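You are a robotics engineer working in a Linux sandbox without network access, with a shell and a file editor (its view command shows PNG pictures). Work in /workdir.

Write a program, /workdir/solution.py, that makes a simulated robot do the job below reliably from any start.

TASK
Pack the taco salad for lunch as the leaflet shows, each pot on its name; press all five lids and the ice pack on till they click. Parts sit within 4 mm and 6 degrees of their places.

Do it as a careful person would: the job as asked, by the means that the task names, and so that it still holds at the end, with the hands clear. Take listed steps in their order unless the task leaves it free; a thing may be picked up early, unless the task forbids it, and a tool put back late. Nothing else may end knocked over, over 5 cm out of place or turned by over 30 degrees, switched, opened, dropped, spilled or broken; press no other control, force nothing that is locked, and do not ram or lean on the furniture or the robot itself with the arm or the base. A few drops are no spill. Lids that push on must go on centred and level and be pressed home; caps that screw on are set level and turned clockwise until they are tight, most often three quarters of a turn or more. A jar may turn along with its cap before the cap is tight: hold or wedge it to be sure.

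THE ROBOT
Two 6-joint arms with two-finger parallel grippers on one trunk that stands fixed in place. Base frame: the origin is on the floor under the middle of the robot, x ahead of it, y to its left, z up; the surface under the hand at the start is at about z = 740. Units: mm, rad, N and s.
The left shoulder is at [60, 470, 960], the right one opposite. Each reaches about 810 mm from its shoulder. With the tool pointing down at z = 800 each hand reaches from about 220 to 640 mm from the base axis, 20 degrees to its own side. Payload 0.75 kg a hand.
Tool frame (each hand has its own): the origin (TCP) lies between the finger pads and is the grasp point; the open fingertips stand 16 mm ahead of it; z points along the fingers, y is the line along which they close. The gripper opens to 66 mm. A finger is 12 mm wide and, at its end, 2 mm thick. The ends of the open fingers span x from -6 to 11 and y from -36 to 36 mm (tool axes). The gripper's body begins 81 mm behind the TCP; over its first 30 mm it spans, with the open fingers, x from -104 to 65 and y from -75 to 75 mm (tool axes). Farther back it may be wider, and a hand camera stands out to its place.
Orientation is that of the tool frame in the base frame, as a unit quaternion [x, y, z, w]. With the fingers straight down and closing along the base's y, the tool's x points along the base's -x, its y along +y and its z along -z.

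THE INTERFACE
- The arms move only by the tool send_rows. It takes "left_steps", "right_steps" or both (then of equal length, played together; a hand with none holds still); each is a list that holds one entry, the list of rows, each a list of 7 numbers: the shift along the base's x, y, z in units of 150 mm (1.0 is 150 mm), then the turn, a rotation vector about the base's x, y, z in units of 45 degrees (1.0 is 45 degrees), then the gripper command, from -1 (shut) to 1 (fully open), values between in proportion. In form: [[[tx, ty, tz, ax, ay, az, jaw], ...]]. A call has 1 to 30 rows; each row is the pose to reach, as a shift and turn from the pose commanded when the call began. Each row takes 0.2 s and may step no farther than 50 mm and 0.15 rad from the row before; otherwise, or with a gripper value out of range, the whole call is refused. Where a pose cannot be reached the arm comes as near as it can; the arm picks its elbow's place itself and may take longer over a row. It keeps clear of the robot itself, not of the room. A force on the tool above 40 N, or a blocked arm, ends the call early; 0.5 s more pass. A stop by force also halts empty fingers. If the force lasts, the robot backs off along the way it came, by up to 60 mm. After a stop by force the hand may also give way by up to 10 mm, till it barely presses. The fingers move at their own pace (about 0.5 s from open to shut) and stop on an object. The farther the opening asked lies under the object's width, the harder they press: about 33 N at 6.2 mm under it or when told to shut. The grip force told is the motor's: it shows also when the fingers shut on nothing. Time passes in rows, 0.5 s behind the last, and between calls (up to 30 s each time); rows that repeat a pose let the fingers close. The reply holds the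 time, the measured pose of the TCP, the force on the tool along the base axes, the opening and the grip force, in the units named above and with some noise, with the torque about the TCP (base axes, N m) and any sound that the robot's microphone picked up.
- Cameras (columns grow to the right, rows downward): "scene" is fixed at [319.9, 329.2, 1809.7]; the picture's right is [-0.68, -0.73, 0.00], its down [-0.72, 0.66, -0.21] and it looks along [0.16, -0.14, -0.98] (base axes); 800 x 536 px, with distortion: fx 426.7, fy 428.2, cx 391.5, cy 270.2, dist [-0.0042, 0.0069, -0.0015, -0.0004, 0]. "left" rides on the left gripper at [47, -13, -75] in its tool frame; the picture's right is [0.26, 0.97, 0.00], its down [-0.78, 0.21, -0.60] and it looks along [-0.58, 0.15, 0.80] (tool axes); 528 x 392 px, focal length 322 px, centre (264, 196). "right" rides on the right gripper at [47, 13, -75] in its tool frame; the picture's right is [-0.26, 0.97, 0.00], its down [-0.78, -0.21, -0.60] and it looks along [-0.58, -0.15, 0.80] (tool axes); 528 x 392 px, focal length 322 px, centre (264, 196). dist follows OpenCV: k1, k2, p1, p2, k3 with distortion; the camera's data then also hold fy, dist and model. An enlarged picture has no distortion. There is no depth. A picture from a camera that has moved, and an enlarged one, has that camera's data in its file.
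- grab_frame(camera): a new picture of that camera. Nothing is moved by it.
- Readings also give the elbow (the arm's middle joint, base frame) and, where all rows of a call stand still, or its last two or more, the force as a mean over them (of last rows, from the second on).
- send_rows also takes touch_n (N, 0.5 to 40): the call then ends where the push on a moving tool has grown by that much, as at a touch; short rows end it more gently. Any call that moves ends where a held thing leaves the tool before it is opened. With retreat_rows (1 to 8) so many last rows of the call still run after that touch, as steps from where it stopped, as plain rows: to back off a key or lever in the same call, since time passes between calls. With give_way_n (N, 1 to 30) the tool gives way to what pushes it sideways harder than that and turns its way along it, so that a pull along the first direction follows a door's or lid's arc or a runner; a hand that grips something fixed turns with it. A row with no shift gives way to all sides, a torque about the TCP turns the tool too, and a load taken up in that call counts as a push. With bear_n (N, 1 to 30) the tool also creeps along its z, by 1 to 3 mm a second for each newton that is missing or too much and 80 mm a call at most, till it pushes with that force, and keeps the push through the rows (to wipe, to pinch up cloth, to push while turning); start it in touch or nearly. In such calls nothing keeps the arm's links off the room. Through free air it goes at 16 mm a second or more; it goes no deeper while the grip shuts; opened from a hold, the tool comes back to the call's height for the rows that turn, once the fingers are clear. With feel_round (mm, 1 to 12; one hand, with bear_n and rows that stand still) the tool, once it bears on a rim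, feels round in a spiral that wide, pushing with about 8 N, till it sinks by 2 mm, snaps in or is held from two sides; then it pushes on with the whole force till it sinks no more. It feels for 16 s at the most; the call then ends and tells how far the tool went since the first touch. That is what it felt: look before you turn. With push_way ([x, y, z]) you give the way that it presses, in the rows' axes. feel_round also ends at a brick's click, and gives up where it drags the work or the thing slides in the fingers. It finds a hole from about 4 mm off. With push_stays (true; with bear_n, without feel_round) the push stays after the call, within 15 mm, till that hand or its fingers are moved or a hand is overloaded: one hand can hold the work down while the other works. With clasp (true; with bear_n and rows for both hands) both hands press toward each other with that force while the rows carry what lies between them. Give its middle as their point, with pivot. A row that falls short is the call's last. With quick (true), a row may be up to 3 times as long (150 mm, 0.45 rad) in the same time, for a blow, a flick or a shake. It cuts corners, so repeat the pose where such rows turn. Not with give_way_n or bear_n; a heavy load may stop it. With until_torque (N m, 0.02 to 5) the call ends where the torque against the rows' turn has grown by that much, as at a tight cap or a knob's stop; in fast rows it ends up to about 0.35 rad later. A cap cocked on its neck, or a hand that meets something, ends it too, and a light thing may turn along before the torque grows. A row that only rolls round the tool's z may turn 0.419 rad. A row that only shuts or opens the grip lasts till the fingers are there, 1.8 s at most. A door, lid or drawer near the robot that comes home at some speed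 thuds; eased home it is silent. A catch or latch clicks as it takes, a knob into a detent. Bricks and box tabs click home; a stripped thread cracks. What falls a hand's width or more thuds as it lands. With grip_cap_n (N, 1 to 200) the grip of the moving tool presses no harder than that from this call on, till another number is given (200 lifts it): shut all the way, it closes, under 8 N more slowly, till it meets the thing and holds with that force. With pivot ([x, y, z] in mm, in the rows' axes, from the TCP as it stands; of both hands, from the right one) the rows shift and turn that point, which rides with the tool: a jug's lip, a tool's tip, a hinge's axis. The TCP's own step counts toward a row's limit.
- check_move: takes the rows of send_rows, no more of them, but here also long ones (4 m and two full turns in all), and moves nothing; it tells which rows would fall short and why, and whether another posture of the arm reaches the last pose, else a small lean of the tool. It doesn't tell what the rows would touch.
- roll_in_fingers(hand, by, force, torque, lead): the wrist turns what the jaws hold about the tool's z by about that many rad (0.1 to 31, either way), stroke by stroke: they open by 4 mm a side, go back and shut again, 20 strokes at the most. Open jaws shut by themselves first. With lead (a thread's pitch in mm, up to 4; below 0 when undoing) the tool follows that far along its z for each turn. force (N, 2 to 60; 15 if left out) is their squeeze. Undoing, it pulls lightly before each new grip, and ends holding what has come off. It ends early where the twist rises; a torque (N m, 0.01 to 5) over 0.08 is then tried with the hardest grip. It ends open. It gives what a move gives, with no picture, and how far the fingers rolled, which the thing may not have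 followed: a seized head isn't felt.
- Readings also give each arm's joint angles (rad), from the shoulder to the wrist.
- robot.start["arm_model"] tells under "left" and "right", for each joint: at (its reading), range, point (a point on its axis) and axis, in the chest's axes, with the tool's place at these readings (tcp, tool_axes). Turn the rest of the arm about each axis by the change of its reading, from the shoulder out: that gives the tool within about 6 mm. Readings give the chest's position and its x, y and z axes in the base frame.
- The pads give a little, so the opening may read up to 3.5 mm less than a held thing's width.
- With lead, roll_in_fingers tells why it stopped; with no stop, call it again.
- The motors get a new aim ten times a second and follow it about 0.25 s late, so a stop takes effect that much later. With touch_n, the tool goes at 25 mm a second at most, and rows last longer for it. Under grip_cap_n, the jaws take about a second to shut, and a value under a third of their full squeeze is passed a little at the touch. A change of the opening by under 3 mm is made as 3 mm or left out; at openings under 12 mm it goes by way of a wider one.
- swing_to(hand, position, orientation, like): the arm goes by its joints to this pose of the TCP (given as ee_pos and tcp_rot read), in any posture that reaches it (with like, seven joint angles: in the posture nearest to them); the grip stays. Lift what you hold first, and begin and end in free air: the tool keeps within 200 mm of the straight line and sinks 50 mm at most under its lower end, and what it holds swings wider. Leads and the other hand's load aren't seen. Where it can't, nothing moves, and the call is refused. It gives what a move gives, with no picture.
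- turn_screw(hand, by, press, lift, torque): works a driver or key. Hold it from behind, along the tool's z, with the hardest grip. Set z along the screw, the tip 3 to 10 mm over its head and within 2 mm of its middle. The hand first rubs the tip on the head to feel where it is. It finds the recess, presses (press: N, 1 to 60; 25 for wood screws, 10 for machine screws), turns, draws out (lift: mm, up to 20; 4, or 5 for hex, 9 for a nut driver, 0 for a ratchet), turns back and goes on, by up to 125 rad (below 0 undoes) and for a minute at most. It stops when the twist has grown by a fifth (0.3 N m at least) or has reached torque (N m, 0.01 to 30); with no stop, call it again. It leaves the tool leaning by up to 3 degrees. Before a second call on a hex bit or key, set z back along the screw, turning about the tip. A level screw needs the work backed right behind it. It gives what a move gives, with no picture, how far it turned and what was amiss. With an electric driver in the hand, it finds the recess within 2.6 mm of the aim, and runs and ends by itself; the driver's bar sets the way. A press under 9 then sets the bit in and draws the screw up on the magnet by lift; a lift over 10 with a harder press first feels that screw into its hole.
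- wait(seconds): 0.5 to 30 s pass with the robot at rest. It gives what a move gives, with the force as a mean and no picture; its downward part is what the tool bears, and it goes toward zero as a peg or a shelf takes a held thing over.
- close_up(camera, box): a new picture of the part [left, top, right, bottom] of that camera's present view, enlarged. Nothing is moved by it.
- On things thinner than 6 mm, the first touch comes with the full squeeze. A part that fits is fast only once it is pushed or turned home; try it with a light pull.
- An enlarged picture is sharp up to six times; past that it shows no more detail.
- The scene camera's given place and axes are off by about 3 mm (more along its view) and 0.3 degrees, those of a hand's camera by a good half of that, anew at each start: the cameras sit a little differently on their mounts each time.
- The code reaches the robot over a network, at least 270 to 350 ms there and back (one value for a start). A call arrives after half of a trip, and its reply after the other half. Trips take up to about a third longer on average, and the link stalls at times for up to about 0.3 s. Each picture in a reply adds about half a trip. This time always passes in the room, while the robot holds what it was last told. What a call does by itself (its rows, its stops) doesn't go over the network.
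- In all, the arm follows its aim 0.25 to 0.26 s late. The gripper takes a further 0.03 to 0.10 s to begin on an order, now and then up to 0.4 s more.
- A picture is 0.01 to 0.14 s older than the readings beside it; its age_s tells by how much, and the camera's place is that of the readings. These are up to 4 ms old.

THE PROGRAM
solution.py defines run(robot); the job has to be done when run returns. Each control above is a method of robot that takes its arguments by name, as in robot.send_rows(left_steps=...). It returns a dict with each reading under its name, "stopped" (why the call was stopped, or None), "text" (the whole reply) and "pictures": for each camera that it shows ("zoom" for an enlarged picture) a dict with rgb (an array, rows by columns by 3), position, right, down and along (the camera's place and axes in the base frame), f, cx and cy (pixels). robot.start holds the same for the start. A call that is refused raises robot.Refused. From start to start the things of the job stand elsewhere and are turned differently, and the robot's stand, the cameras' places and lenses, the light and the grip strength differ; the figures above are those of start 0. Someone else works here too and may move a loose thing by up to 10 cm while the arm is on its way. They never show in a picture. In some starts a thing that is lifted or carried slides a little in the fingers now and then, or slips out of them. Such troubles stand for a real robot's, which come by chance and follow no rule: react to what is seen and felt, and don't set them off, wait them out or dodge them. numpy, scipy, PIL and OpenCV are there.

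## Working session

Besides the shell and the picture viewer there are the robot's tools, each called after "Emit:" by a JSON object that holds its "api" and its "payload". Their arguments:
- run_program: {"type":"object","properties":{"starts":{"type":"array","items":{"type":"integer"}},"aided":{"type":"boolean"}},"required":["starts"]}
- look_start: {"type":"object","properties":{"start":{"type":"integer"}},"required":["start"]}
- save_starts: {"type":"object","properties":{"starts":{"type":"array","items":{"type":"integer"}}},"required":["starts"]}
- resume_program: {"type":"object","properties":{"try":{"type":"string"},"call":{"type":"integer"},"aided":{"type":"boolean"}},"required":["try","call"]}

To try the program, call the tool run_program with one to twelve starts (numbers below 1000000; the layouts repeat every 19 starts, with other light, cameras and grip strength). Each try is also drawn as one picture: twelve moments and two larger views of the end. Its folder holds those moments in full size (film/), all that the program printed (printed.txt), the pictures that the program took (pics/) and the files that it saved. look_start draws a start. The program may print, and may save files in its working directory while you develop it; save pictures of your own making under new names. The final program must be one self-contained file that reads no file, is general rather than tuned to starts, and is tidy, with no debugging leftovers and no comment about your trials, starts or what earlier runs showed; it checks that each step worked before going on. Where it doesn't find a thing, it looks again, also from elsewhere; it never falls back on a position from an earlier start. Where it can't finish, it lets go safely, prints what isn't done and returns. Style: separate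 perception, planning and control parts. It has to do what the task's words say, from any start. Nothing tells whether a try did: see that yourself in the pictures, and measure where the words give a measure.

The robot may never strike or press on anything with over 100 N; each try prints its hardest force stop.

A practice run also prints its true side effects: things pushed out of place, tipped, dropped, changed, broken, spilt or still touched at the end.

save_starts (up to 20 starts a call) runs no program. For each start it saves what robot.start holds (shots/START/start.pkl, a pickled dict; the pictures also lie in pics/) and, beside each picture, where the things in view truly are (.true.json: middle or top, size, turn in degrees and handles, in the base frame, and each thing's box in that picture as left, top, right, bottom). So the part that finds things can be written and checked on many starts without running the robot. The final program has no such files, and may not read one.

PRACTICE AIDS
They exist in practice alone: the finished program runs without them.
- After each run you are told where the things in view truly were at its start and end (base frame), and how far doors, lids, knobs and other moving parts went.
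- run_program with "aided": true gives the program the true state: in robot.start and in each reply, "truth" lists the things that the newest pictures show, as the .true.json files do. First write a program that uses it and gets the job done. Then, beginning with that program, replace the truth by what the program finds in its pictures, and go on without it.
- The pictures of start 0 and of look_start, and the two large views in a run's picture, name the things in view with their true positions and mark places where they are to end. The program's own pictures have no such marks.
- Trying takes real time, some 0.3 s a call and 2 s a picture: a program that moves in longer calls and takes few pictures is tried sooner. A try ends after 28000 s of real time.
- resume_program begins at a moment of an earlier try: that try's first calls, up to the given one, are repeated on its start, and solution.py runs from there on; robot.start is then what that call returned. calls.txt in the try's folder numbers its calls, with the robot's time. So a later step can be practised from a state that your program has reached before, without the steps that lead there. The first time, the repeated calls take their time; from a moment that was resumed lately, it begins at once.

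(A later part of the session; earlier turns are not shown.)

```bash
cd /workdir && cat src/50_control.py; cat mock.py
```

```text
# =====================================================================================================
# Control: kinematics, and motion that allows for the joints' friction
# =====================================================================================================

JOINTS = [0, 1, 3, 4, 5, 6]         # the entries of the joint readings that move
FULL_OPENING = 66.0
JOINT_PLAY = np.array([2.3, 0, 5.5, 1.9, 1.6, 2.2]) / 1000          # how far a joint trails its command, rad
PLAY_BY_LEVER = np.array([0, 2.85, 0, 0, 0, 0]) / 1e5               # and more for each mm of the hand's lever on it
SAG_BY_LEVER = np.array([0, 4.15, 2.7, 0, 0, 0]) / 1e5
JOINT_STIFFNESS = np.array([250, 350, 300, 80, 120, 40]) * 1000.0   # N mm / rad
ENCODER_STEP = 0.0015
JOINT_MARGIN = np.array([0.12, 0.035, 0.12, 0.12, 0.12, 0.2])
LEAST_BEND = 0.38                   # of the elbow
LEAST_WRIST_BEND = 0.12
STAND_FRONT, STAND_TOP = 180.0, 865.0       # of the robot's own stand, which the hand has to keep off
OPEN_HAND = hand_points(FULL_OPENING)


class Chain:
    """Forward and inverse kinematics of an arm, from the robot's own model of it."""

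    def __init__(self, model, chest):
        self.home = np.array(model['at'])[JOINTS]
        self.limits = np.array(model['range'])[JOINTS]
        self.points = carry(chest, model['point'])[JOINTS]
        self.axes = unit(np.array(model['axis'])[JOINTS] @ chest[:3, :3].T)
        self.tool = chest @ pose_of(model['tcp'], orthonormal(np.transpose(model['tool_axes'])))
        self.shoulder = self.points[1]

    def links(self, joints):
        link = np.eye(4)
        for point, axis, angle in zip(self.points, self.axes, joints - self.home):
            rotation = turn(axis * angle)
            link = link @ pose_of(point - rotation @ point, rotation)
            yield link

    def forward(self, joints):
        return list(self.links(joints))[-1] @ self.tool

    def jacobian(self, joints):
        links = list(self.links(joints))
        tip = (links[-1] @ self.tool)[:3, 3]
        axes = np.array([link[:3, :3] @ axis for link, axis in zip(links, self.axes)])
        points = np.array([carry(link, point) for link, point in zip(links, self.points)])
        return np.c_[np.cross(axes, tip - points), axes].T

    def solve(self, pose):
        """The elbow-up joint angles of a pose, or None if it is beyond the arm's length."""
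        axes = self.axes
        upper, fore = self.points[2] - self.shoulder, self.points[4] - self.points[2]
        motion = pose @ inverse(self.tool)
        wrist = carry(motion, self.points[4]) - self.shoulder
        cosine = (wrist @ wrist - upper @ upper - fore @ fore) / (2 * np.linalg.norm(upper) * np.linalg.norm(fore))
        if abs(cosine) >= 1:
            return None
        change = np.zeros(6)
        change[0] = angle_about(axes[0], upper + fore, wrist)
        change[2] = np.arccos(cosine) - angle_between(upper, fore)
        waist, elbow = turn(axes[0] * change[0]), turn(axes[2] * change[2])
        change[1] = angle_about(axes[1], upper + elbow @ fore, waist.T @ wrist)
        rest = (waist @ turn(axes[1] * change[1]) @ elbow).T @ motion[:3, :3]
        forearm, hand = axes[3] * np.sign(axes[3] @ fore), axes[5] * np.sign(axes[5] @ self.tool[:3, 2])
        change[4] = angle_between(forearm, rest @ hand) - angle_between(forearm, hand)
        pitch = turn(axes[4] * change[4])
        change[3] = angle_about(axes[3], pitch @ hand, rest @ hand)
        change[5] = turn_vector((turn(axes[3] * change[3]) @ pitch).T @ rest) @ axes[5]
        return wrapped(self.home + change)

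    def lead(self, joints, directions):
        """How far the command has to be ahead of the joints for them to get there, moving in these directions."""
        levers = -self.jacobian(joints)[2]
        return (JOINT_PLAY + PLAY_BY_LEVER * np.abs(levers)) * directions - SAG_BY_LEVER * levers

    def comfortable(self, joints):
        """Whether these angles keep clear of the joints' ends and of the singular postures."""
        return bool(joints is not None and np.all(joints > self.limits[:, 0] + JOINT_MARGIN)
                    and np.all(joints < self.limits[:, 1] - JOINT_MARGIN)
                    and joints[2] > LEAST_BEND and joints[4] > LEAST_WRIST_BEND and abs(joints[3]) < 1.45)


class Arm:
    """One arm. All poses given to it or asked of it are true poses of the hand, as far as they are known."""

    def __init__(self, robot, side):
        self.robot, self.side = robot, side
        start = robot.start
        self.chain = Chain(start['arm_model'][side], pose_of(start['chest position'], np.transpose(start['chest axes'])))
        self.hand = Hand(self.chain)
        self.trim, self.trim_gain = np.zeros(6), 0.7        # the pose step added to all commands, and how fast it is learnt
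        self.mount = HAND_CAMERA[side]
        self.jaw = FULL_OPENING
        self.grip = self.load = None        # how the fingers are set on a part, and that part once it is lifted
        self.mishaps = []
        self.clicks = 0
        self.parked = False
        self.take(start)
        self.command = self.hand.reading

    def take(self, reply):
        def value(name):
            return reply[f'{self.side}_{name}']

        reading = pose_of(value('ee_pos'), Rotation.from_quat(value('tcp_rot')).as_matrix())
        solved = self.chain.solve(reading)
        read = np.array(value('joint angles'))[JOINTS]
        self.hand.take(solved if solved is not None and np.abs(solved - read).max() < 0.02 else read, reading)
        self.opening = value('gripper_width')
        self.force = np.array(reply.get(f'{self.side}_mean force', value('force')))
        self.listen(reply)

    def listen(self, reply):
        self.clicks += any(sound in reply['text'] for sound in ('snap', 'click'))

    @property
    def pose(self):
        return self.hand.pose

    @property
    def joints(self):
        return self.hand.joints

    @property
    def holding(self):
        """Whether the fingers stand as wide as what they were set on."""
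        return self.grip is not None and -4.5 < self.opening - self.grip.handle.width < 3

    @contextmanager
    def working_at(self, pose):
        """If the work fails, the pose is noted, so that another way is preferred next time."""
        try:
            yield
        except Trouble:
            self.mishaps.append(pose)
            raise

    def joints_for(self, pose, rounds=3):
        """The joint readings at which the hand truly has this pose, or None."""
        joints = self.chain.solve(pose)
        if joints is None:
            joints = self.chain.solve(pose_of(0.85 * pose[:3, 3] + 0.15 * self.chain.shoulder, pose[:3, :3]))
        for _ in range(rounds):
            if joints is not None:
                joints = self.chain.solve(nudged(pose, -self.hand.error(joints)))
        return joints

    def strain(self, pose):
        """How awkward the pose is for this arm; infinite if it is out of reach."""
        joints = self.joints_for(pose, 1)
        if not self.chain.comfortable(joints):
            return np.inf
        if pose[0, 3] < STAND_FRONT + 150:
            points = carry(self.chain.forward(joints), OPEN_HAND)
            if np.any((points[:, 0] < STAND_FRONT) & (points[:, 2] < STAND_TOP)):
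                return np.inf
        beyond = np.array([(0.8 - joints[2]) / 0.25, (0.5 - joints[4]) / 0.2, (abs(joints[5]) - 2.2) / 0.25])
        return np.sum(np.maximum(beyond, 0) ** 2) + (joints[5] / 2.5) ** 2

    def within_reach(self, pose):
        """The pose, drawn toward the shoulder or pushed away from it as little as it takes to reach it,
        and turned about the vertical if that is not enough."""
        inward = unit((self.chain.shoulder - pose[:3, 3]) * [1, 1, 0])
        for swivel, shift in itertools.product((0, 0.3, -0.3, 0.7, -0.7), sorted(np.arange(-120, 160, 4), key=abs)):
            shifted = nudged(pose, np.r_[shift * inward, swivel * Z])
            if self.strain(shifted) < np.inf:
                return shifted
        raise Trouble(f'the {self.side} arm cannot take that pose')

    def underside(self, pose):
        """The height of the lowest point of the hand and its load at this pose."""
        load = self.load.shape.hulls(pose @ self.load.local) if self.load else []
        return np.vstack([carry(pose, hand_points(self.opening)), *load])[:, 2].min()

    def grab_frame(self):
        reply = self.robot.grab_frame(camera=self.side)
        self.listen(reply)
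        return reply['pictures'][self.side]

    def command_for(self, joints, directions):
        return nudged(self.chain.forward(joints + self.chain.lead(joints, directions)), self.trim)

    def play(self, commands, **options):
        """Send these commanded poses as rows, splitting steps that are too long for one."""
        poses, last = [], self.command
        for pose in commands:
            step = step_between(last, pose)
            count = int(max(np.linalg.norm(step[:3]) / 48, np.linalg.norm(step[3:]) / 0.145)) + 1
            poses += [nudged(last, step * (k + 1) / count) for k in range(count)]
            last = pose
        jaw = float(np.clip(2 * self.jaw / FULL_OPENING - 1, -1, 1))
        self.parked = False
        for batch in np.array_split(poses, len(poses) // 25 + 1):
            steps = [step_between(self.command, pose) / np.repeat([150, 45 * DEG], 3) for pose in batch]
            reply = self.robot.send_rows(**{f'{self.side}_steps': [[[*map(float, step), jaw] for step in steps]]}, **options)
            self.take(reply)
            self.command = batch[-1]
            if reply['stopped'] or 'out of reach' in reply['text']:
                self.command = self.hand.reading if 'the measured one' in reply['text'] else self.command_for(self.joints, 0)
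                self.trim_gain = 0.7
                raise Trouble(f'the {self.side} arm stopped: {reply["stopped"] or "out of reach"}')

    def follow(self, path, free=True):
        """Move the joints along this path, leading each by its friction, and leave them at rest.
        A move through free air also corrects the trim."""
        anchor, commands, directions = self.joints, [], np.zeros(6)
        for joints in path:
            moving = np.abs(joints - anchor) > 0.5 * ENCODER_STEP
            directions = np.where(moving, np.sign(joints - anchor), directions)
            anchor = np.where(moving, joints, anchor)
            commands.append(self.command_for(joints, directions))
        self.play(commands + [commands[-1]] * 2 + [self.command_for(path[-1], 0.3 * directions)] * 2)
        if free:
            self.trim += self.trim_gain * step_between(self.hand.reading, self.chain.forward(path[-1]))
            self.trim_gain = max(0.6 * self.trim_gain, 0.1)

    def path_to(self, poses):
        path = [self.joints_for(pose) for pose in poses]
        if any(joints is None or np.any(np.clip(joints, *self.chain.limits.T) != joints) or joints[2] < 0.25 for joints in path):
            raise Trouble(f'the {self.side} arm cannot reach that far')
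        return path

    def line(self, goal, pace=15.0, free=True):
        """Move straight to the goal, by about `pace` mm a row."""
        start = self.pose
        step = step_between(start, goal)
        count = int(max(np.linalg.norm(step[:3]), 200 * np.linalg.norm(step[3:])) / pace) + 1
        self.follow(self.path_to([nudged(start, step * (k + 1) / count) for k in range(count)]), free)

    def travel(self, goal):
        """Swing round the shoulder to the goal, no lower than the straight way there."""
        start, first, last = self.pose, self.joints, self.path_to([goal])[0]
        length = max(np.linalg.norm(goal[:3, 3] - start[:3, 3]) / 28, np.abs(last - first).max() / 0.1)
        path = []
        for share in (1 - np.cos(np.linspace(0, np.pi, int(1.3 * length) + 3)[1:-1])) / 2:
            joints = first + share * (last - first)
            height = self.underside(nudged(self.chain.forward(joints), self.hand.error(joints)))
            sag = (1 - share) * self.underside(start) + share * self.underside(goal) - height
            lifted = self.chain.solve(raised(self.chain.forward(joints), max(sag, 0)))
            path.append(lifted if self.chain.comfortable(lifted) and np.abs(lifted - joints).max() < 0.3 else joints)
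        self.follow(path + [last])

    def settle(self, goal, tolerance=0.8, point=FINGER_END, tries=4):
        """Go to the goal and correct till this point of the hand is within the tolerance (mm) sideways."""
        for _ in range(tries):
            miss = carry(goal, point) - carry(self.pose, point)
            turned = np.linalg.norm(step_between(self.pose, goal)[3:])
            if np.linalg.norm(miss * [1, 1, 0.5]) < tolerance and turned < tolerance * 0.8 * DEG:
                break
            self.line(goal, pace=10)

    def lower(self, goal, stride=5.0):
        """Go down toward the goal in short moves till something stops the hand; return the height left.
        A stall without a force on the hand may be mere friction, and is tried again."""
        left, stalls = self.pose[2, 3] - goal[2, 3], 0
        while left > 1 and stalls < 3:
            aim = left - left / np.ceil(left / stride)
            self.line(raised(goal, aim), pace=4, free=False)
            before, left = left, self.pose[2, 3] - goal[2, 3]
            if before - left < 0.4 * (before - aim):
                self.push(goal, 6 + 2 * stalls)
                before, left = left, self.pose[2, 3] - goal[2, 3]
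                if before - left < 0.8:
                    stalls += 3 if self.force[2] > 5 else 1
        return left

    def push(self, over, force):
        """Press straight down with this force, while the hand keeps its place over that pose."""
        joints = self.path_to([raised(over, self.pose[2, 3] - over[2, 3])])[0]
        jacobian = self.chain.jacobian(joints)
        sinking = np.linalg.solve(jacobian, np.r_[-Z, 0, 0, 0])
        torques = jacobian.T @ np.r_[-force * Z, np.cross(over[:3, :3] @ FINGER_END, -force * Z)]
        self.play([self.command_for(joints + torques / JOINT_STIFFNESS, np.clip(sinking / 0.0005, -1, 1))] * 4)

    def set_jaw(self, opening, squeeze=200):
        if opening != self.jaw:
            self.jaw = opening
            self.play([self.command] * 4, grip_cap_n=squeeze)

    def park_pose(self):
        return pose_of(self.chain.shoulder + [215, 30 * np.sign(self.chain.shoulder[1]), 70], hand_rotation(0, 0))

    def park(self):
        """Swing out to the arm's own side, clear of the table. This also makes the command known again."""
        pose, like = self.park_pose(), np.zeros(7)
        like[JOINTS] = self.chain.solve(pose)
        self.take(self.robot.swing_to(hand=self.side, position=pose[:3, 3].tolist(), like=like.tolist(),
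                                      orientation=Rotation.from_matrix(pose[:3, :3]).as_quat().tolist()))
        self.command, self.parked = pose, True
        self.trim, self.trim_gain = np.zeros(6), 0.3
"ideal kinematic mock (no pictures): ./r mock.py LAYOUTS... ; checks logic, reach and planning"
import sys,pickle,json,io,contextlib,traceback,time
exec(open('/workdir/core.py').read())
np.set_printoptions(suppress=True,precision=1,linewidth=200)
class Refused(Exception): pass
class Mock:
    Refused=Refused
    def __init__(s,lay):
        s.start=pickle.load(open(f'/workdir/shots/{lay}/start.pkl','rb')); s.T=json.load(open(f'/workdir/shots/{lay}/pics/000_scene.true.json'))['things']; s.n=0; s.lay=lay; s.rows=0; s.worst={}
    def reply(s,arm,pose,text=''):
        q=np.zeros(7); j=arm.chain.solve(pose); q[JOINTS]=j; h=arm.side; w=max(arm.jaw,arm.grip.handle.width if arm.grip else 0)
        return {f'{h}_ee_pos':pose[:3,3],f'{h}_tcp_rot':Rotation.from_matrix(pose[:3,:3]).as_quat(),f'{h}_joint angles':q,f'{h}_gripper_width':w,f'{h}_force':[0,0,0],'text':text,'stopped':None}
    def swing_to(s,hand,position,orientation,like): return s.reply(s.job.arms[hand=='right'],pose_of(position,Rotation.from_quat(orientation).as_matrix()))
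    def send_rows(s,**k):
        arm=s.job.arms['right_steps' in k]; rows=k[arm.side+'_steps'][0]; s.n+=1; s.rows+=len(rows); assert len(rows)<=30
        for r in rows:
            p=nudged(arm.command,np.array(r[:6])*np.repeat([150,45*DEG],3)); j=arm.chain.solve(p)
            if j is None or np.any(np.clip(j,*arm.chain.limits.T)!=j): s.worst['unreach '+s.step]=-1
            pts=carry(p,hand_points(arm.jaw))
            if np.any((pts[:,0]<176)&(pts[:,2]<860)): s.worst['stand '+s.step]=-1
            if arm.load: pts=np.vstack([pts,*arm.load.shape.hulls(p@arm.load.local)]) if s.flying else pts
            for o in s.job.world.parts:
                if apart(o.pose,p)<260 and not(arm.grip and arm.load is None) and arm.jaw+(arm.load is not None)>0:
                    d=o.distance(pts).min()
                    if d<(10 if s.flying else 0) and not ('pot lid' in s.step and 'pot' in o.name and d>-7): key=f'{s.step}/{o.name}'+'*'*s.flying; s.worst[key]=min(s.worst.get(key,99),round(float(d),1))
        return s.reply(arm,p,'snap' if s.force>20 else '')
    force=0; flying=False; step=''
def survey(job):
    w=job.world
    if w.tub.local is not None: return
    T=job.robot.T; tp=lambda t:flat_pose([*t['centre'][:2],t['centre'][2]-t['size'][2]/2],t['yaw']*DEG); get=lambda n:[tp(t) for t in T if t['name']==n]
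    for p in w.everything:
        n={'tub':'salad tub','holder':'pot holder','fork':'travel fork','beans pot':'bean pot'}.get(p.name,p.name)
        L=get(n)[w.lids.index(p):] if p in w.lids else [tp(t) for t in T if t['name']=='prep board' and t['size'][0]==2*p.shape.half[0]] if p in w.boards else get(n)
        if L: w.put(p,L[0],np.eye(6))
        else: print('no truth',p.name); w.put(p,flat_pose([350+60*len(w.parts)%200,-200,747]),np.eye(6))
    job.bounds=known_table(w.parts,{0:324,1:338,3:336,12:284,13:284,14:288,8:284,18:332}.get(int(job.robot.lay),236 if min(t['centre'][0] for t in T)<330 else None))
Job.survey=survey; World.photograph=lambda s,a:None; World.measure=lambda s,p,q:True; find_mount=lambda a:None; label_scores=lambda p,h:np.eye(4)
Chain.lead=lambda s,j,d:np.zeros(6)
def lower(s,goal,stride=5.): s.line(raised(goal,0 if stride==8 else 3),pace=4); return 0 if stride==8 else 3
def push(s,over,force): s.robot.force=force; s.play([s.command]); s.robot.force=0
Arm.lower=lower; Arm.push=push
_t=Arm.travel
def travel(s,g): s.robot.flying=True; _t(s,g); s.robot.flying=False
Arm.travel=travel
_pc=plan_carry
def plan_carry(arms,seat,*a):
    plan,stop=_pc(arms,seat,*a); print(f'{plan.part.name[:2]}:{plan.arm.side[0].upper()}{np.arccos(-plan.grip.hand[2,2])/DEG:.0f}{"p" if plan.grip.handle.width<7 else ""}({plan.cost:.0f}){"" if stop else ">"}',end=' '); return plan,stop
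_n=Job.next_step
def next_step(s):
    st=_n(s); s.robot.step=st and getattr(st,'func',st).__name__[:5]+''.join(' '+a.part.name for a in getattr(st,'args',[])) or ''; return st
Job.next_step=next_step; MOST_TROUBLES=1; MOST_STEPS=60
if __name__=='__main__':
  for lay in sys.argv[1:]:
    m=Mock(lay); m.job=job=Job(m); print(lay,end=' '); t=time.time()
    try: job.work(); job.finish()
    except Exception: traceback.print_exc()
    print('   tub',job.world.tub.pose[:2,3],round(yaw_of(job.world.tub.pose)/DEG),'calls',m.n,'rows',m.rows,m.worst,round(time.time()-t),flush=True)
```

```bash
cd /workdir && for s in 38 39 40 44 46 47 49 50 51 53 56; do echo "== $s"; grep "PLAN\|Trouble" runs/020_start$s/trace.txt | awk '/PLAN/{printf "%s%s:%s(%s,L%s)%s ", $2, ($3 ~ /^\[/ ? "" : $3), "", "", "", ""; for(i=1;i<=NF;i++){ if($i=="cost") printf "[%s %s L%s]", $(i-1), $(i+1), $(i+3); if($i=="stop" && $(i+1)!="False") printf ">"}; printf "  "} /Trouble/{printf "TROUBLE  "} END{print ""}' | sed 's/:(,L) //g; s/left/L/g; s/right/R/g'; done
```

```text
== 38
holder[L 0.7 L0]  mincepot[L 2.4 L12]  beanspot[L 1.8 L18]  tomatopot[L 1.5 L12]  cheesepot[L 1.4 L18]  potlid[L 3.7 L24]  potlid[L 2.2 L18]  potlid[R 0.6 L6]>  potlid[L 1.5 L12]  potlid[R 0.5 L0]>  potlid[L 1.3 L18]  fork[L 4.2 L0]  tublid[R 13.9 L36]>  tublid[L 1.9 L24]  icepack[R 0.2 L0]>  icepack[L 1.3 L12]  
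== 39
holder[L 1.4 L12]  mincepot[L 1.2 L12]  beanspot[L 1.0 L12]  tomatopot[L 1.9 L18]  cheesepot[L 1.6 L0]  fork[R 0.9 L0]>  potlid[R 1.2 L12]>  potlid[L 2.4 L18]  potlid[R 0.6 L6]>  potlid[L 2.4 L18]  potlid[R 0.5 L0]>  potlid[L 2.3 L18]  potlid[R 5.1 L24]  fork[R 0.6 L6]>  fork[L 1.4 L18]  tublid[R 10.0 L30]>  tublid[L 5.8 L30]  icepack[R 0.3 L0]>  icepack[L 1.4 L12]  
== 40
holder[L 0.2 L0]  mincepot[L 1.2 L12]  beanspot[L 1.8 L18]  tomatopot[L 1.6 L6]  cheesepot[L 1.6 L18]  TROUBLE  cheesepot[L 2.5 L6]  potlid[R 3.6 L24]  potlid[R 1.3 L12]  potlid[R 2.7 L6]  potlid[R 2.4 L6]  fork[R 2.1 L18]>  fork[R 1.5 L12]  tublid[R 1.1 L12]  icepack[R 1.7 L12]  
== 44
holder[L 0.4 L0]  mincepot[L 1.1 L12]  mincepot[L 1.6 L12]  beanspot[L 1.4 L12]  tomatopot[L 1.6 L6]  cheesepot[L 1.6 L18]  potlid[R 6.7 L30]  potlid[R 5.1 L30]  potlid[R 2.0 L6]  potlid[R 2.9 L12]  fork[R 1.8 L12]  tublid[R 1.1 L18]  icepack[R 2.0 L12]  
== 46
holder[L 0.4 L0]  mincepot[L 1.8 L6]  TROUBLE  mincepot[L 1.8 L6]  beanspot[L 1.9 L18]  tomatopot[L 1.1 L12]  cheesepot[L 1.1 L18]  potlid[R 5.7 L30]  potlid[R 3.0 L18]  potlid[R 3.9 L24]  potlid[R 1.8 L6]  fork[R 3.7 L24]  tublid[R 6.2 L30]  TROUBLE  tublid[R 10.3 L30]  icepack[R 4.3 L24]  
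== 47
TROUBLE  holder[L 0.5 L0]  mincepot[L 1.1 L12]  beanspot[L 1.4 L12]  tomatopot[L 1.6 L18]  cheesepot[L 2.0 L6]  potlid[L 2.0 L12]  potlid[L 1.7 L12]  potlid[L 2.5 L24]  potlid[R 4.1 L24]  fork[L 2.0 L12]  tublid[R 10.7 L30]  icepack[L 4.4 L30]  
== 49
holder[L 0.5 L6]  mincepot[L 1.6 L6]  beanspot[L 2.1 L6]  TROUBLE  beanspot[L 2.2 L18]  beanspot[L 2.2 L18]  tomatopot[L 1.2 L18]  cheesepot[L 1.7 L18]  potlid[R 1.3 L12]  potlid[R 2.4 L18]  potlid[R 1.5 L0]  potlid[R 3.2 L6]  TROUBLE  potlid[R 3.3 L6]  fork[R 1.7 L0]  tublid[R 1.6 L18]  icepack[R 1.5 L12]  
== 50
holder[L 1.1 L12]  TROUBLE  holder[L 1.4 L12]  mincepot[L 2.2 L24]  beanspot[L 2.0 L18]  tomatopot[L 1.1 L6]  cheesepot[L 2.1 L12]  potlid[R 0.6 L0]>  potlid[L 1.6 L12]  potlid[R 3.5 L18]  potlid[R 0.5 L0]>  potlid[L 2.6 L24]  potlid[R 4.9 L12]  fork[R 4.8 L0]>  fork[L 3.6 L12]  tublid[R 3.5 L18]  icepack[R 4.4 L24]  
== 51
holder[L 0.4 L0]  mincepot[L 1.2 L6]  beanspot[L 1.6 L12]  tomatopot[L 0.9 L12]  cheesepot[L 1.2 L18]  potlid[R 4.2 L30]  potlid[R 1.6 L12]  potlid[R 2.8 L18]  potlid[R 2.5 L6]  fork[R 2.0 L12]  tublid[R 2.0 L18]  icepack[R 1.8 L18]  
== 53
holder[L 1.0 L12]  mincepot[R 1.3 L18]  beanspot[L 2.0 L24]  tomatopot[L 2.1 L6]  cheesepot[L 2.4 L24]  potlid[R 1.3 L12]  potlid[R 1.5 L12]  potlid[R 2.5 L12]  potlid[R 1.9 L12]  potlid[R 1.9 L12]  fork[R 1.4 L0]  tublid[R 0.3 L0]  icepack[R 0.7 L0]  
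== 56
holder[L 1.4 L12]  mincepot[L 1.0 L12]  beanspot[L 1.3 L18]  TROUBLE  beanspot[L 5.3 L18]  tomatopot[L 1.5 L6]  cheesepot[L 1.5 L18]  potlid[R 1.2 L18]>  potlid[L 1.2 L12]  potlid[R 0.7 L6]>  potlid[L 1.2 L6]  potlid[R 0.8 L6]>  potlid[L 4.5 L30]  potlid[R 0.6 L6]>  potlid[L 1.2 L12]  fork[L 4.0 L0]  icepack[R 0.7 L12]>  tublid[R 7.7 L30]>  tublid[L 2.2 L24]  icepack[R 0.9 L18]>  TROUBLE  icepack[R 0.9 L18]>  icepack[L 0.9 L6]  
```

```bash
cd /workdir && grep -n "STEP\|Trouble" runs/020_start46/trace.txt | tail -24; awk '/STEP.*carry tub lid/{c++} c>=1' runs/020_start46/trace.txt | grep -v " set z" | cut -c1-170 | head -150
```

```text
323:STEP #398 t 843 inspect pot lid
327:STEP #400 t 847 press pot lid
345:STEP #420 t 886 inspect pot lid
349:STEP #422 t 890 carry pot lid
376:STEP #457 t 964 inspect pot lid
380:STEP #459 t 968 press pot lid
395:STEP #476 t 1002 inspect pot lid
399:STEP #478 t 1005 carry pot lid
424:STEP #511 t 1074 inspect pot lid
428:STEP #513 t 1080 press pot lid
443:STEP #530 t 1112 inspect pot lid
447:STEP #532 t 1115 carry fork
473:STEP #569 t 1196 inspect fork
477:STEP #571 t 1201 carry tub lid
575:Trouble: the tub lid does not go into its seat
576:STEP #671 t 1390 take_stock
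596:STEP #707 t 1454 carry tub lid
625:STEP #749 t 1549 inspect tub lid
629:STEP #751 t 1553 press tub lid
645:STEP #769 t 1590 inspect tub lid
649:STEP #771 t 1594 carry ice pack
672:STEP #803 t 1664 inspect ice pack
676:STEP #805 t 1668 press ice pack
691:STEP #822 t 1702 inspect ice pack
STEP #571 t 1201 carry tub lid
 PLAN tub lid [622.9 -163.2 740.4 y89 t0.0] right cost 6.2 lean 30 pt (-35, 0, 17) head 89 stop False cpu 0.0
   #573 see tub True *192/253 191/253 [-0.  -0.8 -1.  -0.2 -0.  -0.3] -> [398.0 58.5 739.6 y-174 t0.0]
   #575 see tub True *100/124 100/125 [-0.5 -0.1 -0.4  0.2 -0.1 -0.4] -> [397.6 58.3 739.6 y-175 t0.0]
   #578 see tub lid True *216/217 [ 0.1  1.5  1.4  0.3 -0.4 -0. ] -> [623.1 -163.2 740.5 y89 t0.0]
   #581 see tub lid True *140/155 140/155 [ 0.2  1.4  0.1  0.2 -0.2  0. ] -> [623.2 -163.1 740.5 y89 t0.0]
  #583 r low z 778.0 err [ 0.3 -0.1  0.2 -0.1 -0.2 -0.2] F [ 3.   0.3  0. ]
  #584 r low z 775.1 err [ 1.1  0.4  4.1  0.1 -0.3  0.1] F [-7.5 -3.7  1. ]
  #585 r low z 771.1 err [-0.4 -0.2  0.  -0.1 -0.2  0.1] F [-0.3  0.1  0.9]
  #586 r shut -> 52.5
   #588 see tub lid(held) True *118/137 118/137 118/137 [ 0.4  0.6  2.3 -0.   0.  -0.1] -> [625.4 -163.3 765.0 y88 t0.5]
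   #594 see tub lid(held) True 112/139 *111/139 111/139 [ 0.  -0.2 -2.3  0.1  2.4  0. ] -> [397.8 59.3 832.3 y5 t2.5]
   #594 see tub None 0/0  -> [397.5 58.6 739.5 y-175 t0.0]
  #599 r low z 861.2 err [-0.9  0.4  1.8  0.2  0.2 -0.2] F [-1.9 -3.1 -0.6]
  #600 r low z 861.2 err [-0.   0.6  3.7  0.2 -0.3  0. ] F [-0.3 -1.5  2.4]
  #601 r push 6 off [ 0.3  0.2 11.3  0.5 -0.3  0.1] F [  3.1   8.1  10.8]
   #602 see tub lid(held) True *109/140 108/140 108/140 [ 0.2 -0.2 -0.4 -0.   0.4 -0. ] -> [398.0 59.1 829.6 y5 t0.5]
  #602 MISFIT insert tub lid side 0.7 height 8.7 turn 0.5
   #604 see tub lid(held) True *104/139 104/139 104/139 [ 0.1 -0.1  0.   0.1 -0.1  0. ] -> [396.1 59.2 838.7 y6 t0.6]
   #604 see tub None 0/0  -> [397.5 58.6 739.5 y-175 t0.0]
  #609 r low z 860.9 err [ 0.6  0.9  1.1  0.2  0.1 -0. ] F [ 0.6  4.8  3.4]
  #610 r low z 860.9 err [ 0.6  1.2  3.6  0.2 -0.3 -0. ] F [-0.8 -2.4  1.7]
  #611 r push 6 off [ 0.8  0.7 11.   0.5 -0.5  0.1] F [  2.7   7.8  11.5]
   #612 see tub lid(held) True *111/140 110/140 110/140 [ 0.  -0.2 -0.3 -0.1  0.4  0. ] -> [398.5 59.6 829.6 y5 t0.6]
  #612 MISFIT insert tub lid side 1.4 height 9.0 turn 0.6
   #614 see tub lid(held) True *111/139 108/139 108/139 [ 0.  -0.1 -0.1 -0.   0.2  0. ] -> [396.6 59.2 838.5 y5 t0.7]
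   #614 see tub None 0/0  -> [397.5 58.6 739.5 y-175 t0.0]
  #619 r low z 861.4 err [ 0.3  0.1  2.6  0.1  0.   0.1] F [-1.4 -4.3  1. ]
  #620 r low z 861.4 err [ 0.   0.4  3.8  0.2  0.  -0.2] F [-2.  -6.5 -0.4]
  #621 r push 6 off [ 0.   0.2 11.2  0.2  0.  -0.2] F [ 0.4  1.9  7.4]
   #622 see tub lid(held) True *107/139 107/139 108/139 [ 0.  -0.1  0.1  0.  -0.1 -0. ] -> [399.3 58.8 829.4 y5 t0.2]
  #622 MISFIT insert tub lid side 1.9 height 8.3 turn 0.3
   #624 see tub lid(held) True *111/139 111/139 111/139 [ 0.  -0.1  0.1  0.1 -0.1  0. ] -> [398.4 57.3 843.6 y5 t0.2]
   #624 see tub None 0/0  -> [397.5 58.6 739.5 y-175 t0.0]
  #628 r low z 861.0 err [ 0.4  1.1  1.8  0.4  0.   0. ] F [ 0.5  2.6  1.6]
  #629 r low z 861.0 err [ 0.5  1.3  3.7  0.3 -0.3  0. ] F [-0.9 -2.7  1.1]
  #630 r push 6 off [ 0.7  1.1 11.1  0.3 -0.2 -0.1] F [ 0.2  0.9  9.2]
   #631 see tub lid(held) True *108/140 107/139 108/139 [ 0.  -0.  -0.1  0.1  0.2  0. ] -> [396.5 59.8 829.5 y5 t0.4]
  #631 MISFIT insert tub lid side 1.6 height 8.7 turn 0.4
   #633 see tub lid(held) True *107/140 107/140 107/139 [ 0.   0.   0.1  0.1 -0.   0. ] -> [396.4 61.2 836.4 y5 t0.3]
   #633 see tub None 0/0  -> [397.5 58.6 739.5 y-175 t0.0]
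  #638 r low z 860.6 err [ 0.2  0.5 -0.8  0.1 -0.3 -0.1] F [ 2.3  7.3  3.3]
  #639 r low z 860.9 err [ 0.1  0.9  3.8  0.2 -0.3  0. ] F [-2.4 -7.1  0.1]
  #640 r push 6 off [ 0.3  0.8 10.9  0.  -0.2 -0.2] F [-2.4 -3.2  9.7]
   #641 see tub lid(held) True *107/139 108/139 108/139 [-0.  -0.1  0.   0.1  0.1  0. ] -> [398.9 60.9 829.2 y5 t0.2]
  #641 MISFIT insert tub lid side 2.7 height 8.2 turn 0.2
   #643 see tub lid(held) True *112/139 112/139 112/139 [ 0.  -0.   0.1  0.1 -0.   0. ] -> [398.8 61.8 839.2 y5 t0.1]
   #643 see tub None 0/0  -> [397.5 58.6 739.5 y-175 t0.0]
  #648 r low z 861.4 err [ 0.2  0.3  1.6 -0.   0.  -0.1] F [-0.9 -3.8  0.8]
  #649 r low z 861.3 err [ 0.6  1.6  3.8  0.2 -0.3  0.1] F [-1.2 -1.7  3. ]
  #650 r push 6 off [ 1.   1.4 11.5  0.4 -0.4  0.2] F [  1.    4.1  11.6]
   #651 see tub lid(held) True *111/141 112/142 112/142 [-0.1  0.1 -0.8  0.3  0.5  0.2] -> [397.8 58.8 830.0 y6 t0.6]
  #651 MISFIT insert tub lid side 0.3 height 9.4 turn 0.6
   #653 see tub lid(held) True *113/141 112/142 113/142 [-0.1  0.2 -0.6  0.3  0.3  0.1] -> [396.9 58.6 837.7 y6 t0.4]
   #653 see tub None 0/0  -> [397.5 58.6 739.5 y-175 t0.0]
  #658 r low z 861.1 err [-1.   0.6  2.4  0.3 -0.2  0. ] F [ 1.   3.1  2.9]
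  #659 r low z 861.1 err [-0.   1.5  3.7  0.6 -0.3  0.2] F [ 0.9  3.9  2.9]
  #660 r push 6 off [ 0.1  0.8 11.1  0.6 -0.8 -0.2] F [  3.2   7.8  10. ]
   #661 see tub lid(held) True *112/142 113/142 113/142 [-0.1  0.2 -1.   0.2  0.9  0.2] -> [397.1 61.2 829.9 y5 t1.0]
  #661 MISFIT insert tub lid side 2.6 height 9.7 turn 1.0
   #663 see tub lid(held) True *114/142 111/142 111/142 [-0.1  0.1 -0.8  0.3  0.8  0.2] -> [396.2 60.6 838.5 y5 t0.9]
   #663 see tub None 0/0  -> [397.5 58.6 739.5 y-175 t0.0]
  #668 r low z 861.4 err [-0.3  0.4  3.3  0.3 -0.3 -0.2] F [-1.1 -3.1  0. ]
  #669 r push 6 off [-0.1  0.3 11.4  0.3 -0.3 -0.2] F [ 0.2  1.9  8.9]
   #670 see tub lid(held) True *114/142 111/142 111/142 [-0.1  0.2 -0.6  0.3  0.5  0.1] -> [398.5 57.3 829.8 y5 t0.4]
  #670 MISFIT insert tub lid side 1.6 height 9.1 turn 0.5
Trouble: the tub lid does not go into its seat
STEP #671 t 1390 take_stock
   #676 see tub lid(held) True *124/142 124/142 124/142 [-0.2 -0.2 -0.3 -0.2  0.3  0.1] -> [620.4 -164.2 751.0 y89 t0.6]
  #677 r low z 775.7 err [ 0.4 -1.1 -2.5 -0.5 -0.6  0.5] F [ 2.3  0.3 -0.9]
  #678 r low z 772.9 err [ 2.1 -0.4  0.9  0.1 -0.4  0.2] F [-6.3 -1.3  0.4]
  #679 r low z 772.5 err [ 4.1  0.   4.3  0.1 -0.5 -0.1] F [ 1.5  0.   3.3]
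  #680 r push 6 off [ 4.1 -0.   4.3  0.3 -0.6 -0.1] F [ 3.  -0.2  9.2]
   #693 see tub lid True 356/370  -> [627.6 -162.9 741.0 y89 t0.0]
   #693 see holder True 429/515 429/515  -> [399.6 57.8 773.1 y6 t0.1]
   #693 see ice pack False 4/84 28/84 28/84  -> [373.8 -302.2 744.6 y93 t0.4]
   #693 see grey board True 68/110 68/110  -> [410.2 -220.0 740.0 y93 t0.0]
   #693 see wooden board False 43/90 47/90  -> [367.6 298.4 740.0 y90 t0.0]
   #693 find ice pack False 22/84 22/84 37/84 37/84 40/84 40/84 42/71 42/71
   #693 find wooden board False 
   #699 see ice pack None 0/0  -> [373.8 -302.2 744.6 y93 t0.4]
   #699 see wooden board False 39/76 37/74  -> [367.6 298.4 740.0 y90 t0.0]
   #699 find ice pack False 25/84 25/84 31/62 31/62
   #699 find wooden board False 
   #707 see ice pack True 84/84  -> [373.8 -302.2 744.6 y93 t0.4]
   #707 see wooden board None 0/0  -> [367.6 298.4 740.0 y90 t0.0]
   #707 find wooden board False 
STEP #707 t 1454 carry tub lid
 PLAN tub lid [627.6 -162.9 741.0 y89 t0.0] right cost 10.3 lean 30 pt (-57, -12, 17) head -1 stop False cpu 1.4
   #710 see tub True *207/251 206/251 [-5.5  7.1 -1.6  0.2 -0.1  1.4] -> [392.7 63.9 739.5 y-173 t0.0]
   #712 see tub True *104/104 [-0.9 -0.3 -2.  -0.1  0.1  0.3] -> [392.2 63.8 739.4 y-173 t0.0]
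   #715 see tub lid True *277/279 [-2.7 -0.8  0.8  0.5 -0.1  0.3] -> [626.0 -163.4 741.7 y89 t0.4]
   #718 see tub lid True *98/120 97/120 [ 0.9 -1.7  0.4 -0.  -0.1 -0. ] -> [626.3 -164.0 742.0 y89 t0.4]
  #724 r low z 778.8 err [-0.8 -1.5 -0.5 -0.2  0.  -0.1] F [-1.2 -0.7  0. ]
  #725 r low z 774.8 err [ 0.3 -0.1  1.9  0.   0.1 -0.3] F [-2.5 -1.9 -0.1]
  #726 r low z 773.2 err [-0.1 -0.8  0.3 -0.1  0.   0.1] F [ 0.4 -0.6  0.1]
  #727 r shut -> 2.1
   #729 see tub lid(held) True *56/77 55/76 56/76 [ 0.4 -0.2 -0.6  0.1  0.5  0.5] -> [626.1 -163.8 769.2 y89 t0.8]
   #735 see tub lid(held) True *51/74 51/74 46/75 [ 0.4  0.4 -0.4 -0.1  0.8 -0. ] -> [393.3 64.5 834.2 y-173 t0.5]
   #735 see tub None 0/0  -> [392.6 64.5 739.4 y-173 t0.0]
  #740 r low z 858.9 err [-0.4 -0.8  0.8 -0.  -0.2 -0.1] F [ 0.7 -0.9  0.1]
  #741 r low z 855.3 err [-0.7 -0.2  1.2  0.  -0.   0.2] F [-1.6 -1.5 -1.6]
  #742 r low z 852.4 err [-1.1 -0.1  0.1 -0.1  0.1  0.2] F [-1.6 -2.  -0.5]
  #743 r low z 851.9 err [-0.9  0.5  2.6  0.  -0.1  0.3] F [-0.8 -1.2  1.3]
  #744 r push 6 off [-0.9  0.   2.6  0.  -0.1  0.5] F [ 1.4  2.1  7.8]
   #745 see tub lid(held) True *50/72 50/72 49/72 [ 1.3  0.4  1.  -0.1 -0.3 -0. ] -> [391.7 65.0 821.1 y-173 t0.3]
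  #745 MISFIT insert tub lid side 1.0 height 0.2 turn 0.5
  #746 r push 0 off [-0.1  0.1  0.1  0.1  0.1  0.1] F [-0.8 -1.2  5.3]
STEP #749 t 1549 inspect tub lid
   #751 see tub None 0/0  -> [392.6 64.5 739.4 y-173 t0.0]
   #751 see tub lid True *203/226 203/226 203/226 [-0.2 -0.8  1.  -0.4  0.3  0.1] -> [391.5 64.5 822.0 y-172 t0.3]
  #751 MISFIT inspect tub lid side 1.1 height 1.2 turn 0.7
STEP #751 t 1553 press tub lid
   #753 see tub lid True *258/263 [-0.6  0.3  0.3 -0.4 -0.3 -0.4] -> [391.8 64.9 821.2 y-173 t0.2]
   #755 see tub lid True *110/110 [ 1.1  0.5 -0.4  0.1  0.1  0.1] -> [392.2 65.0 821.2 y-173 t0.2]
  #756 r shut -> 0.0
  #759 r low z 851.9 err [ 0.1  0.9  2.1  0.4 -0.2  0. ] F [ 0.3  2.3 -0.1]
  #760 r low z 851.2 err [-0.3  0.5  2.2  0.1 -0.2  0.1] F [-1.9 -3.1  0.4]
  #761 r push 6 off [ 0.1  0.3  4.8  0.5 -0.3  0. ] F [  2.6   4.2  11.6]
  #762 r push 8 off [ 0.3  0.4  0.9  0.3 -0.1  0. ] F [  1.4   2.5  12.4]
  #763 r push 13 off [ 0.3  0.1  0.7  0.2 -0.   0. ] F [  1.    2.4  15.4]
  #764 r push 17 off [ 0.3 -0.   0.7  0.1  0.1  0. ] F [-1.2 -1.9 17.7]
  #765 r push 21 off [ 0.3 -0.2  0.6  0.1  0.1  0. ] F [  1.7   2.7  21.1]
   #766 TEXT heard: snap
  #766 r push 25 off [ 0.7 -0.  -0.2  0.1  0.2  0. ] F [  0.6   0.2  23. ]
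  #767 r push 1 off [ 0.2  0.5 -0.1  0.1  0.2  0. ] F [-3.2 -5.1  5.2]
STEP #769 t 1590 inspect tub lid
   #771 see tub None 0/0  -> [392.6 64.7 739.4 y-173 t0.0]
   #771 see tub lid True *205/229 205/229 205/229 [-0.6  0.3 -0.3 -0.3  0.1  0.3] -> [391.7 65.2 820.0 y-173 t0.3]
  #771 MISFIT inspect tub lid side 0.6 height -0.9 turn 0.7
STEP #771 t 1594 carry ice pack
 PLAN ice pack [374.6 -301.5 744.7 y93 t0.4] right cost 4.3 lean 24 pt (0, 0, 15) head 93 stop False cpu 0.0
   #774 see ice pack True *84/84 [ 0.5  2.1  0.1  0.9  0.1  0.1] -> [374.8 -300.7 745.2 y93 t0.6]
   #777 see ice pack True *68/68 [-0.4  1.1  0.4 -0.7  0.1 -0. ] -> [374.5 -300.3 745.6 y93 t0.3]
  #779 r low z 778.2 err [-0.1 -0.2 -0.8  0.1  0.1  0.3] F [-1.1 -0.9  0.2]
  #780 r low z 771.3 err [-0.5 -0.4 -1.3 -0.1  0.2  0.1] F [-1.  -0.1 -0.8]
  #781 r shut -> 45.2
   #783 see ice pack(held) True *56/56 [ 0.2  0.7 -0.1 -0.3 -0.1 -0.2] -> [373.3 -300.5 769.7 y93 t0.2]
   #788 see ice pack(held) True *56/56 [-0.7 -0.2  0.4 -0.1 -0.  -0. ] -> [282.5 50.6 855.0 y8 t0.5]
   #788 see tub lid True *98/98 [-0.2  0.1 -0.3  0.  -0.1 -0.3] -> [391.7 65.3 820.1 y-173 t0.1]
   #790 see ice pack(held) True 53/58 *58/58 [-1.2 -0.  -5.9  0.1  2.2  0.2] -> [391.5 66.2 844.5 y7 t2.1]
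   #790 see tub lid True *27/27 [-0.1 -0.1  0.4  0.  -0.  -0.2] -> [391.7 65.2 820.1 y-173 t0.1]
  #795 r low z 872.2 err [-0.2  1.1  2.9 -0.  -0.2  0.2] F [-1.9 -2.9  1.6]
  #796 r push 6 off [-0.2  1.   5.4 -0.2 -0.1 -0. ] F [-2.1 -5.4  6.3]
  #797 r low z 870.0 err [-0.4  1.1  2.3  0.3 -0.   0. ] F [-2.6 -5.6 -3.2]
  #798 r push 6 off [-0.2  0.9  4.9  0.1 -0.2  0.1] F [-2.  -3.2  8.6]
   #799 see ice pack(held) True *57/57 [-0.1 -0.  -0.8  0.1 -0.   0.1] -> [391.5 66.2 838.6 y7 t0.3]
  #799 MISFIT insert ice pack side 1.0 height 1.5 turn 0.3
  #800 r push 0 off [ 0.1  0.2 -0.2 -0.2 -0.  -0. ] F [-2.8 -3.8  4.6]
STEP #803 t 1664 inspect ice pack
```

```bash
cd /workdir && cat tmp/vv.py | head -40; ./r tmp/vv.py 020_46:573 020_46:575 020_46:594 020_46:602 020_46:710 020_46:712 cols=3
```

```text
"views from several runs: ./r tmp/vv.py 019_27:809 ... "
from v import *
o=dict(a.split('=') for a in sys.argv[1:] if '=' in a); ims=[]; cache={}
for a in sys.argv[1:]:
    if '=' in a: continue
    run,n=a.split(':'); n=int(n); d=cache.get(run) or cache.setdefault(run,loadlog(run))
    p=getpic(d,n); F=fits(d,n); last={f['name']:f for f in sorted(F,key=lambda f:f['found']/max(f['sought'],1))}
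    ims.append((a,draw(p,[] if o.get('raw') else [(f['shape'],f[o.get('w','pose')]) for f in last.values()],float(o.get('k',1)),mask=not o.get('raw'))))
sheet(ims,int(o.get('cols',3)))
```

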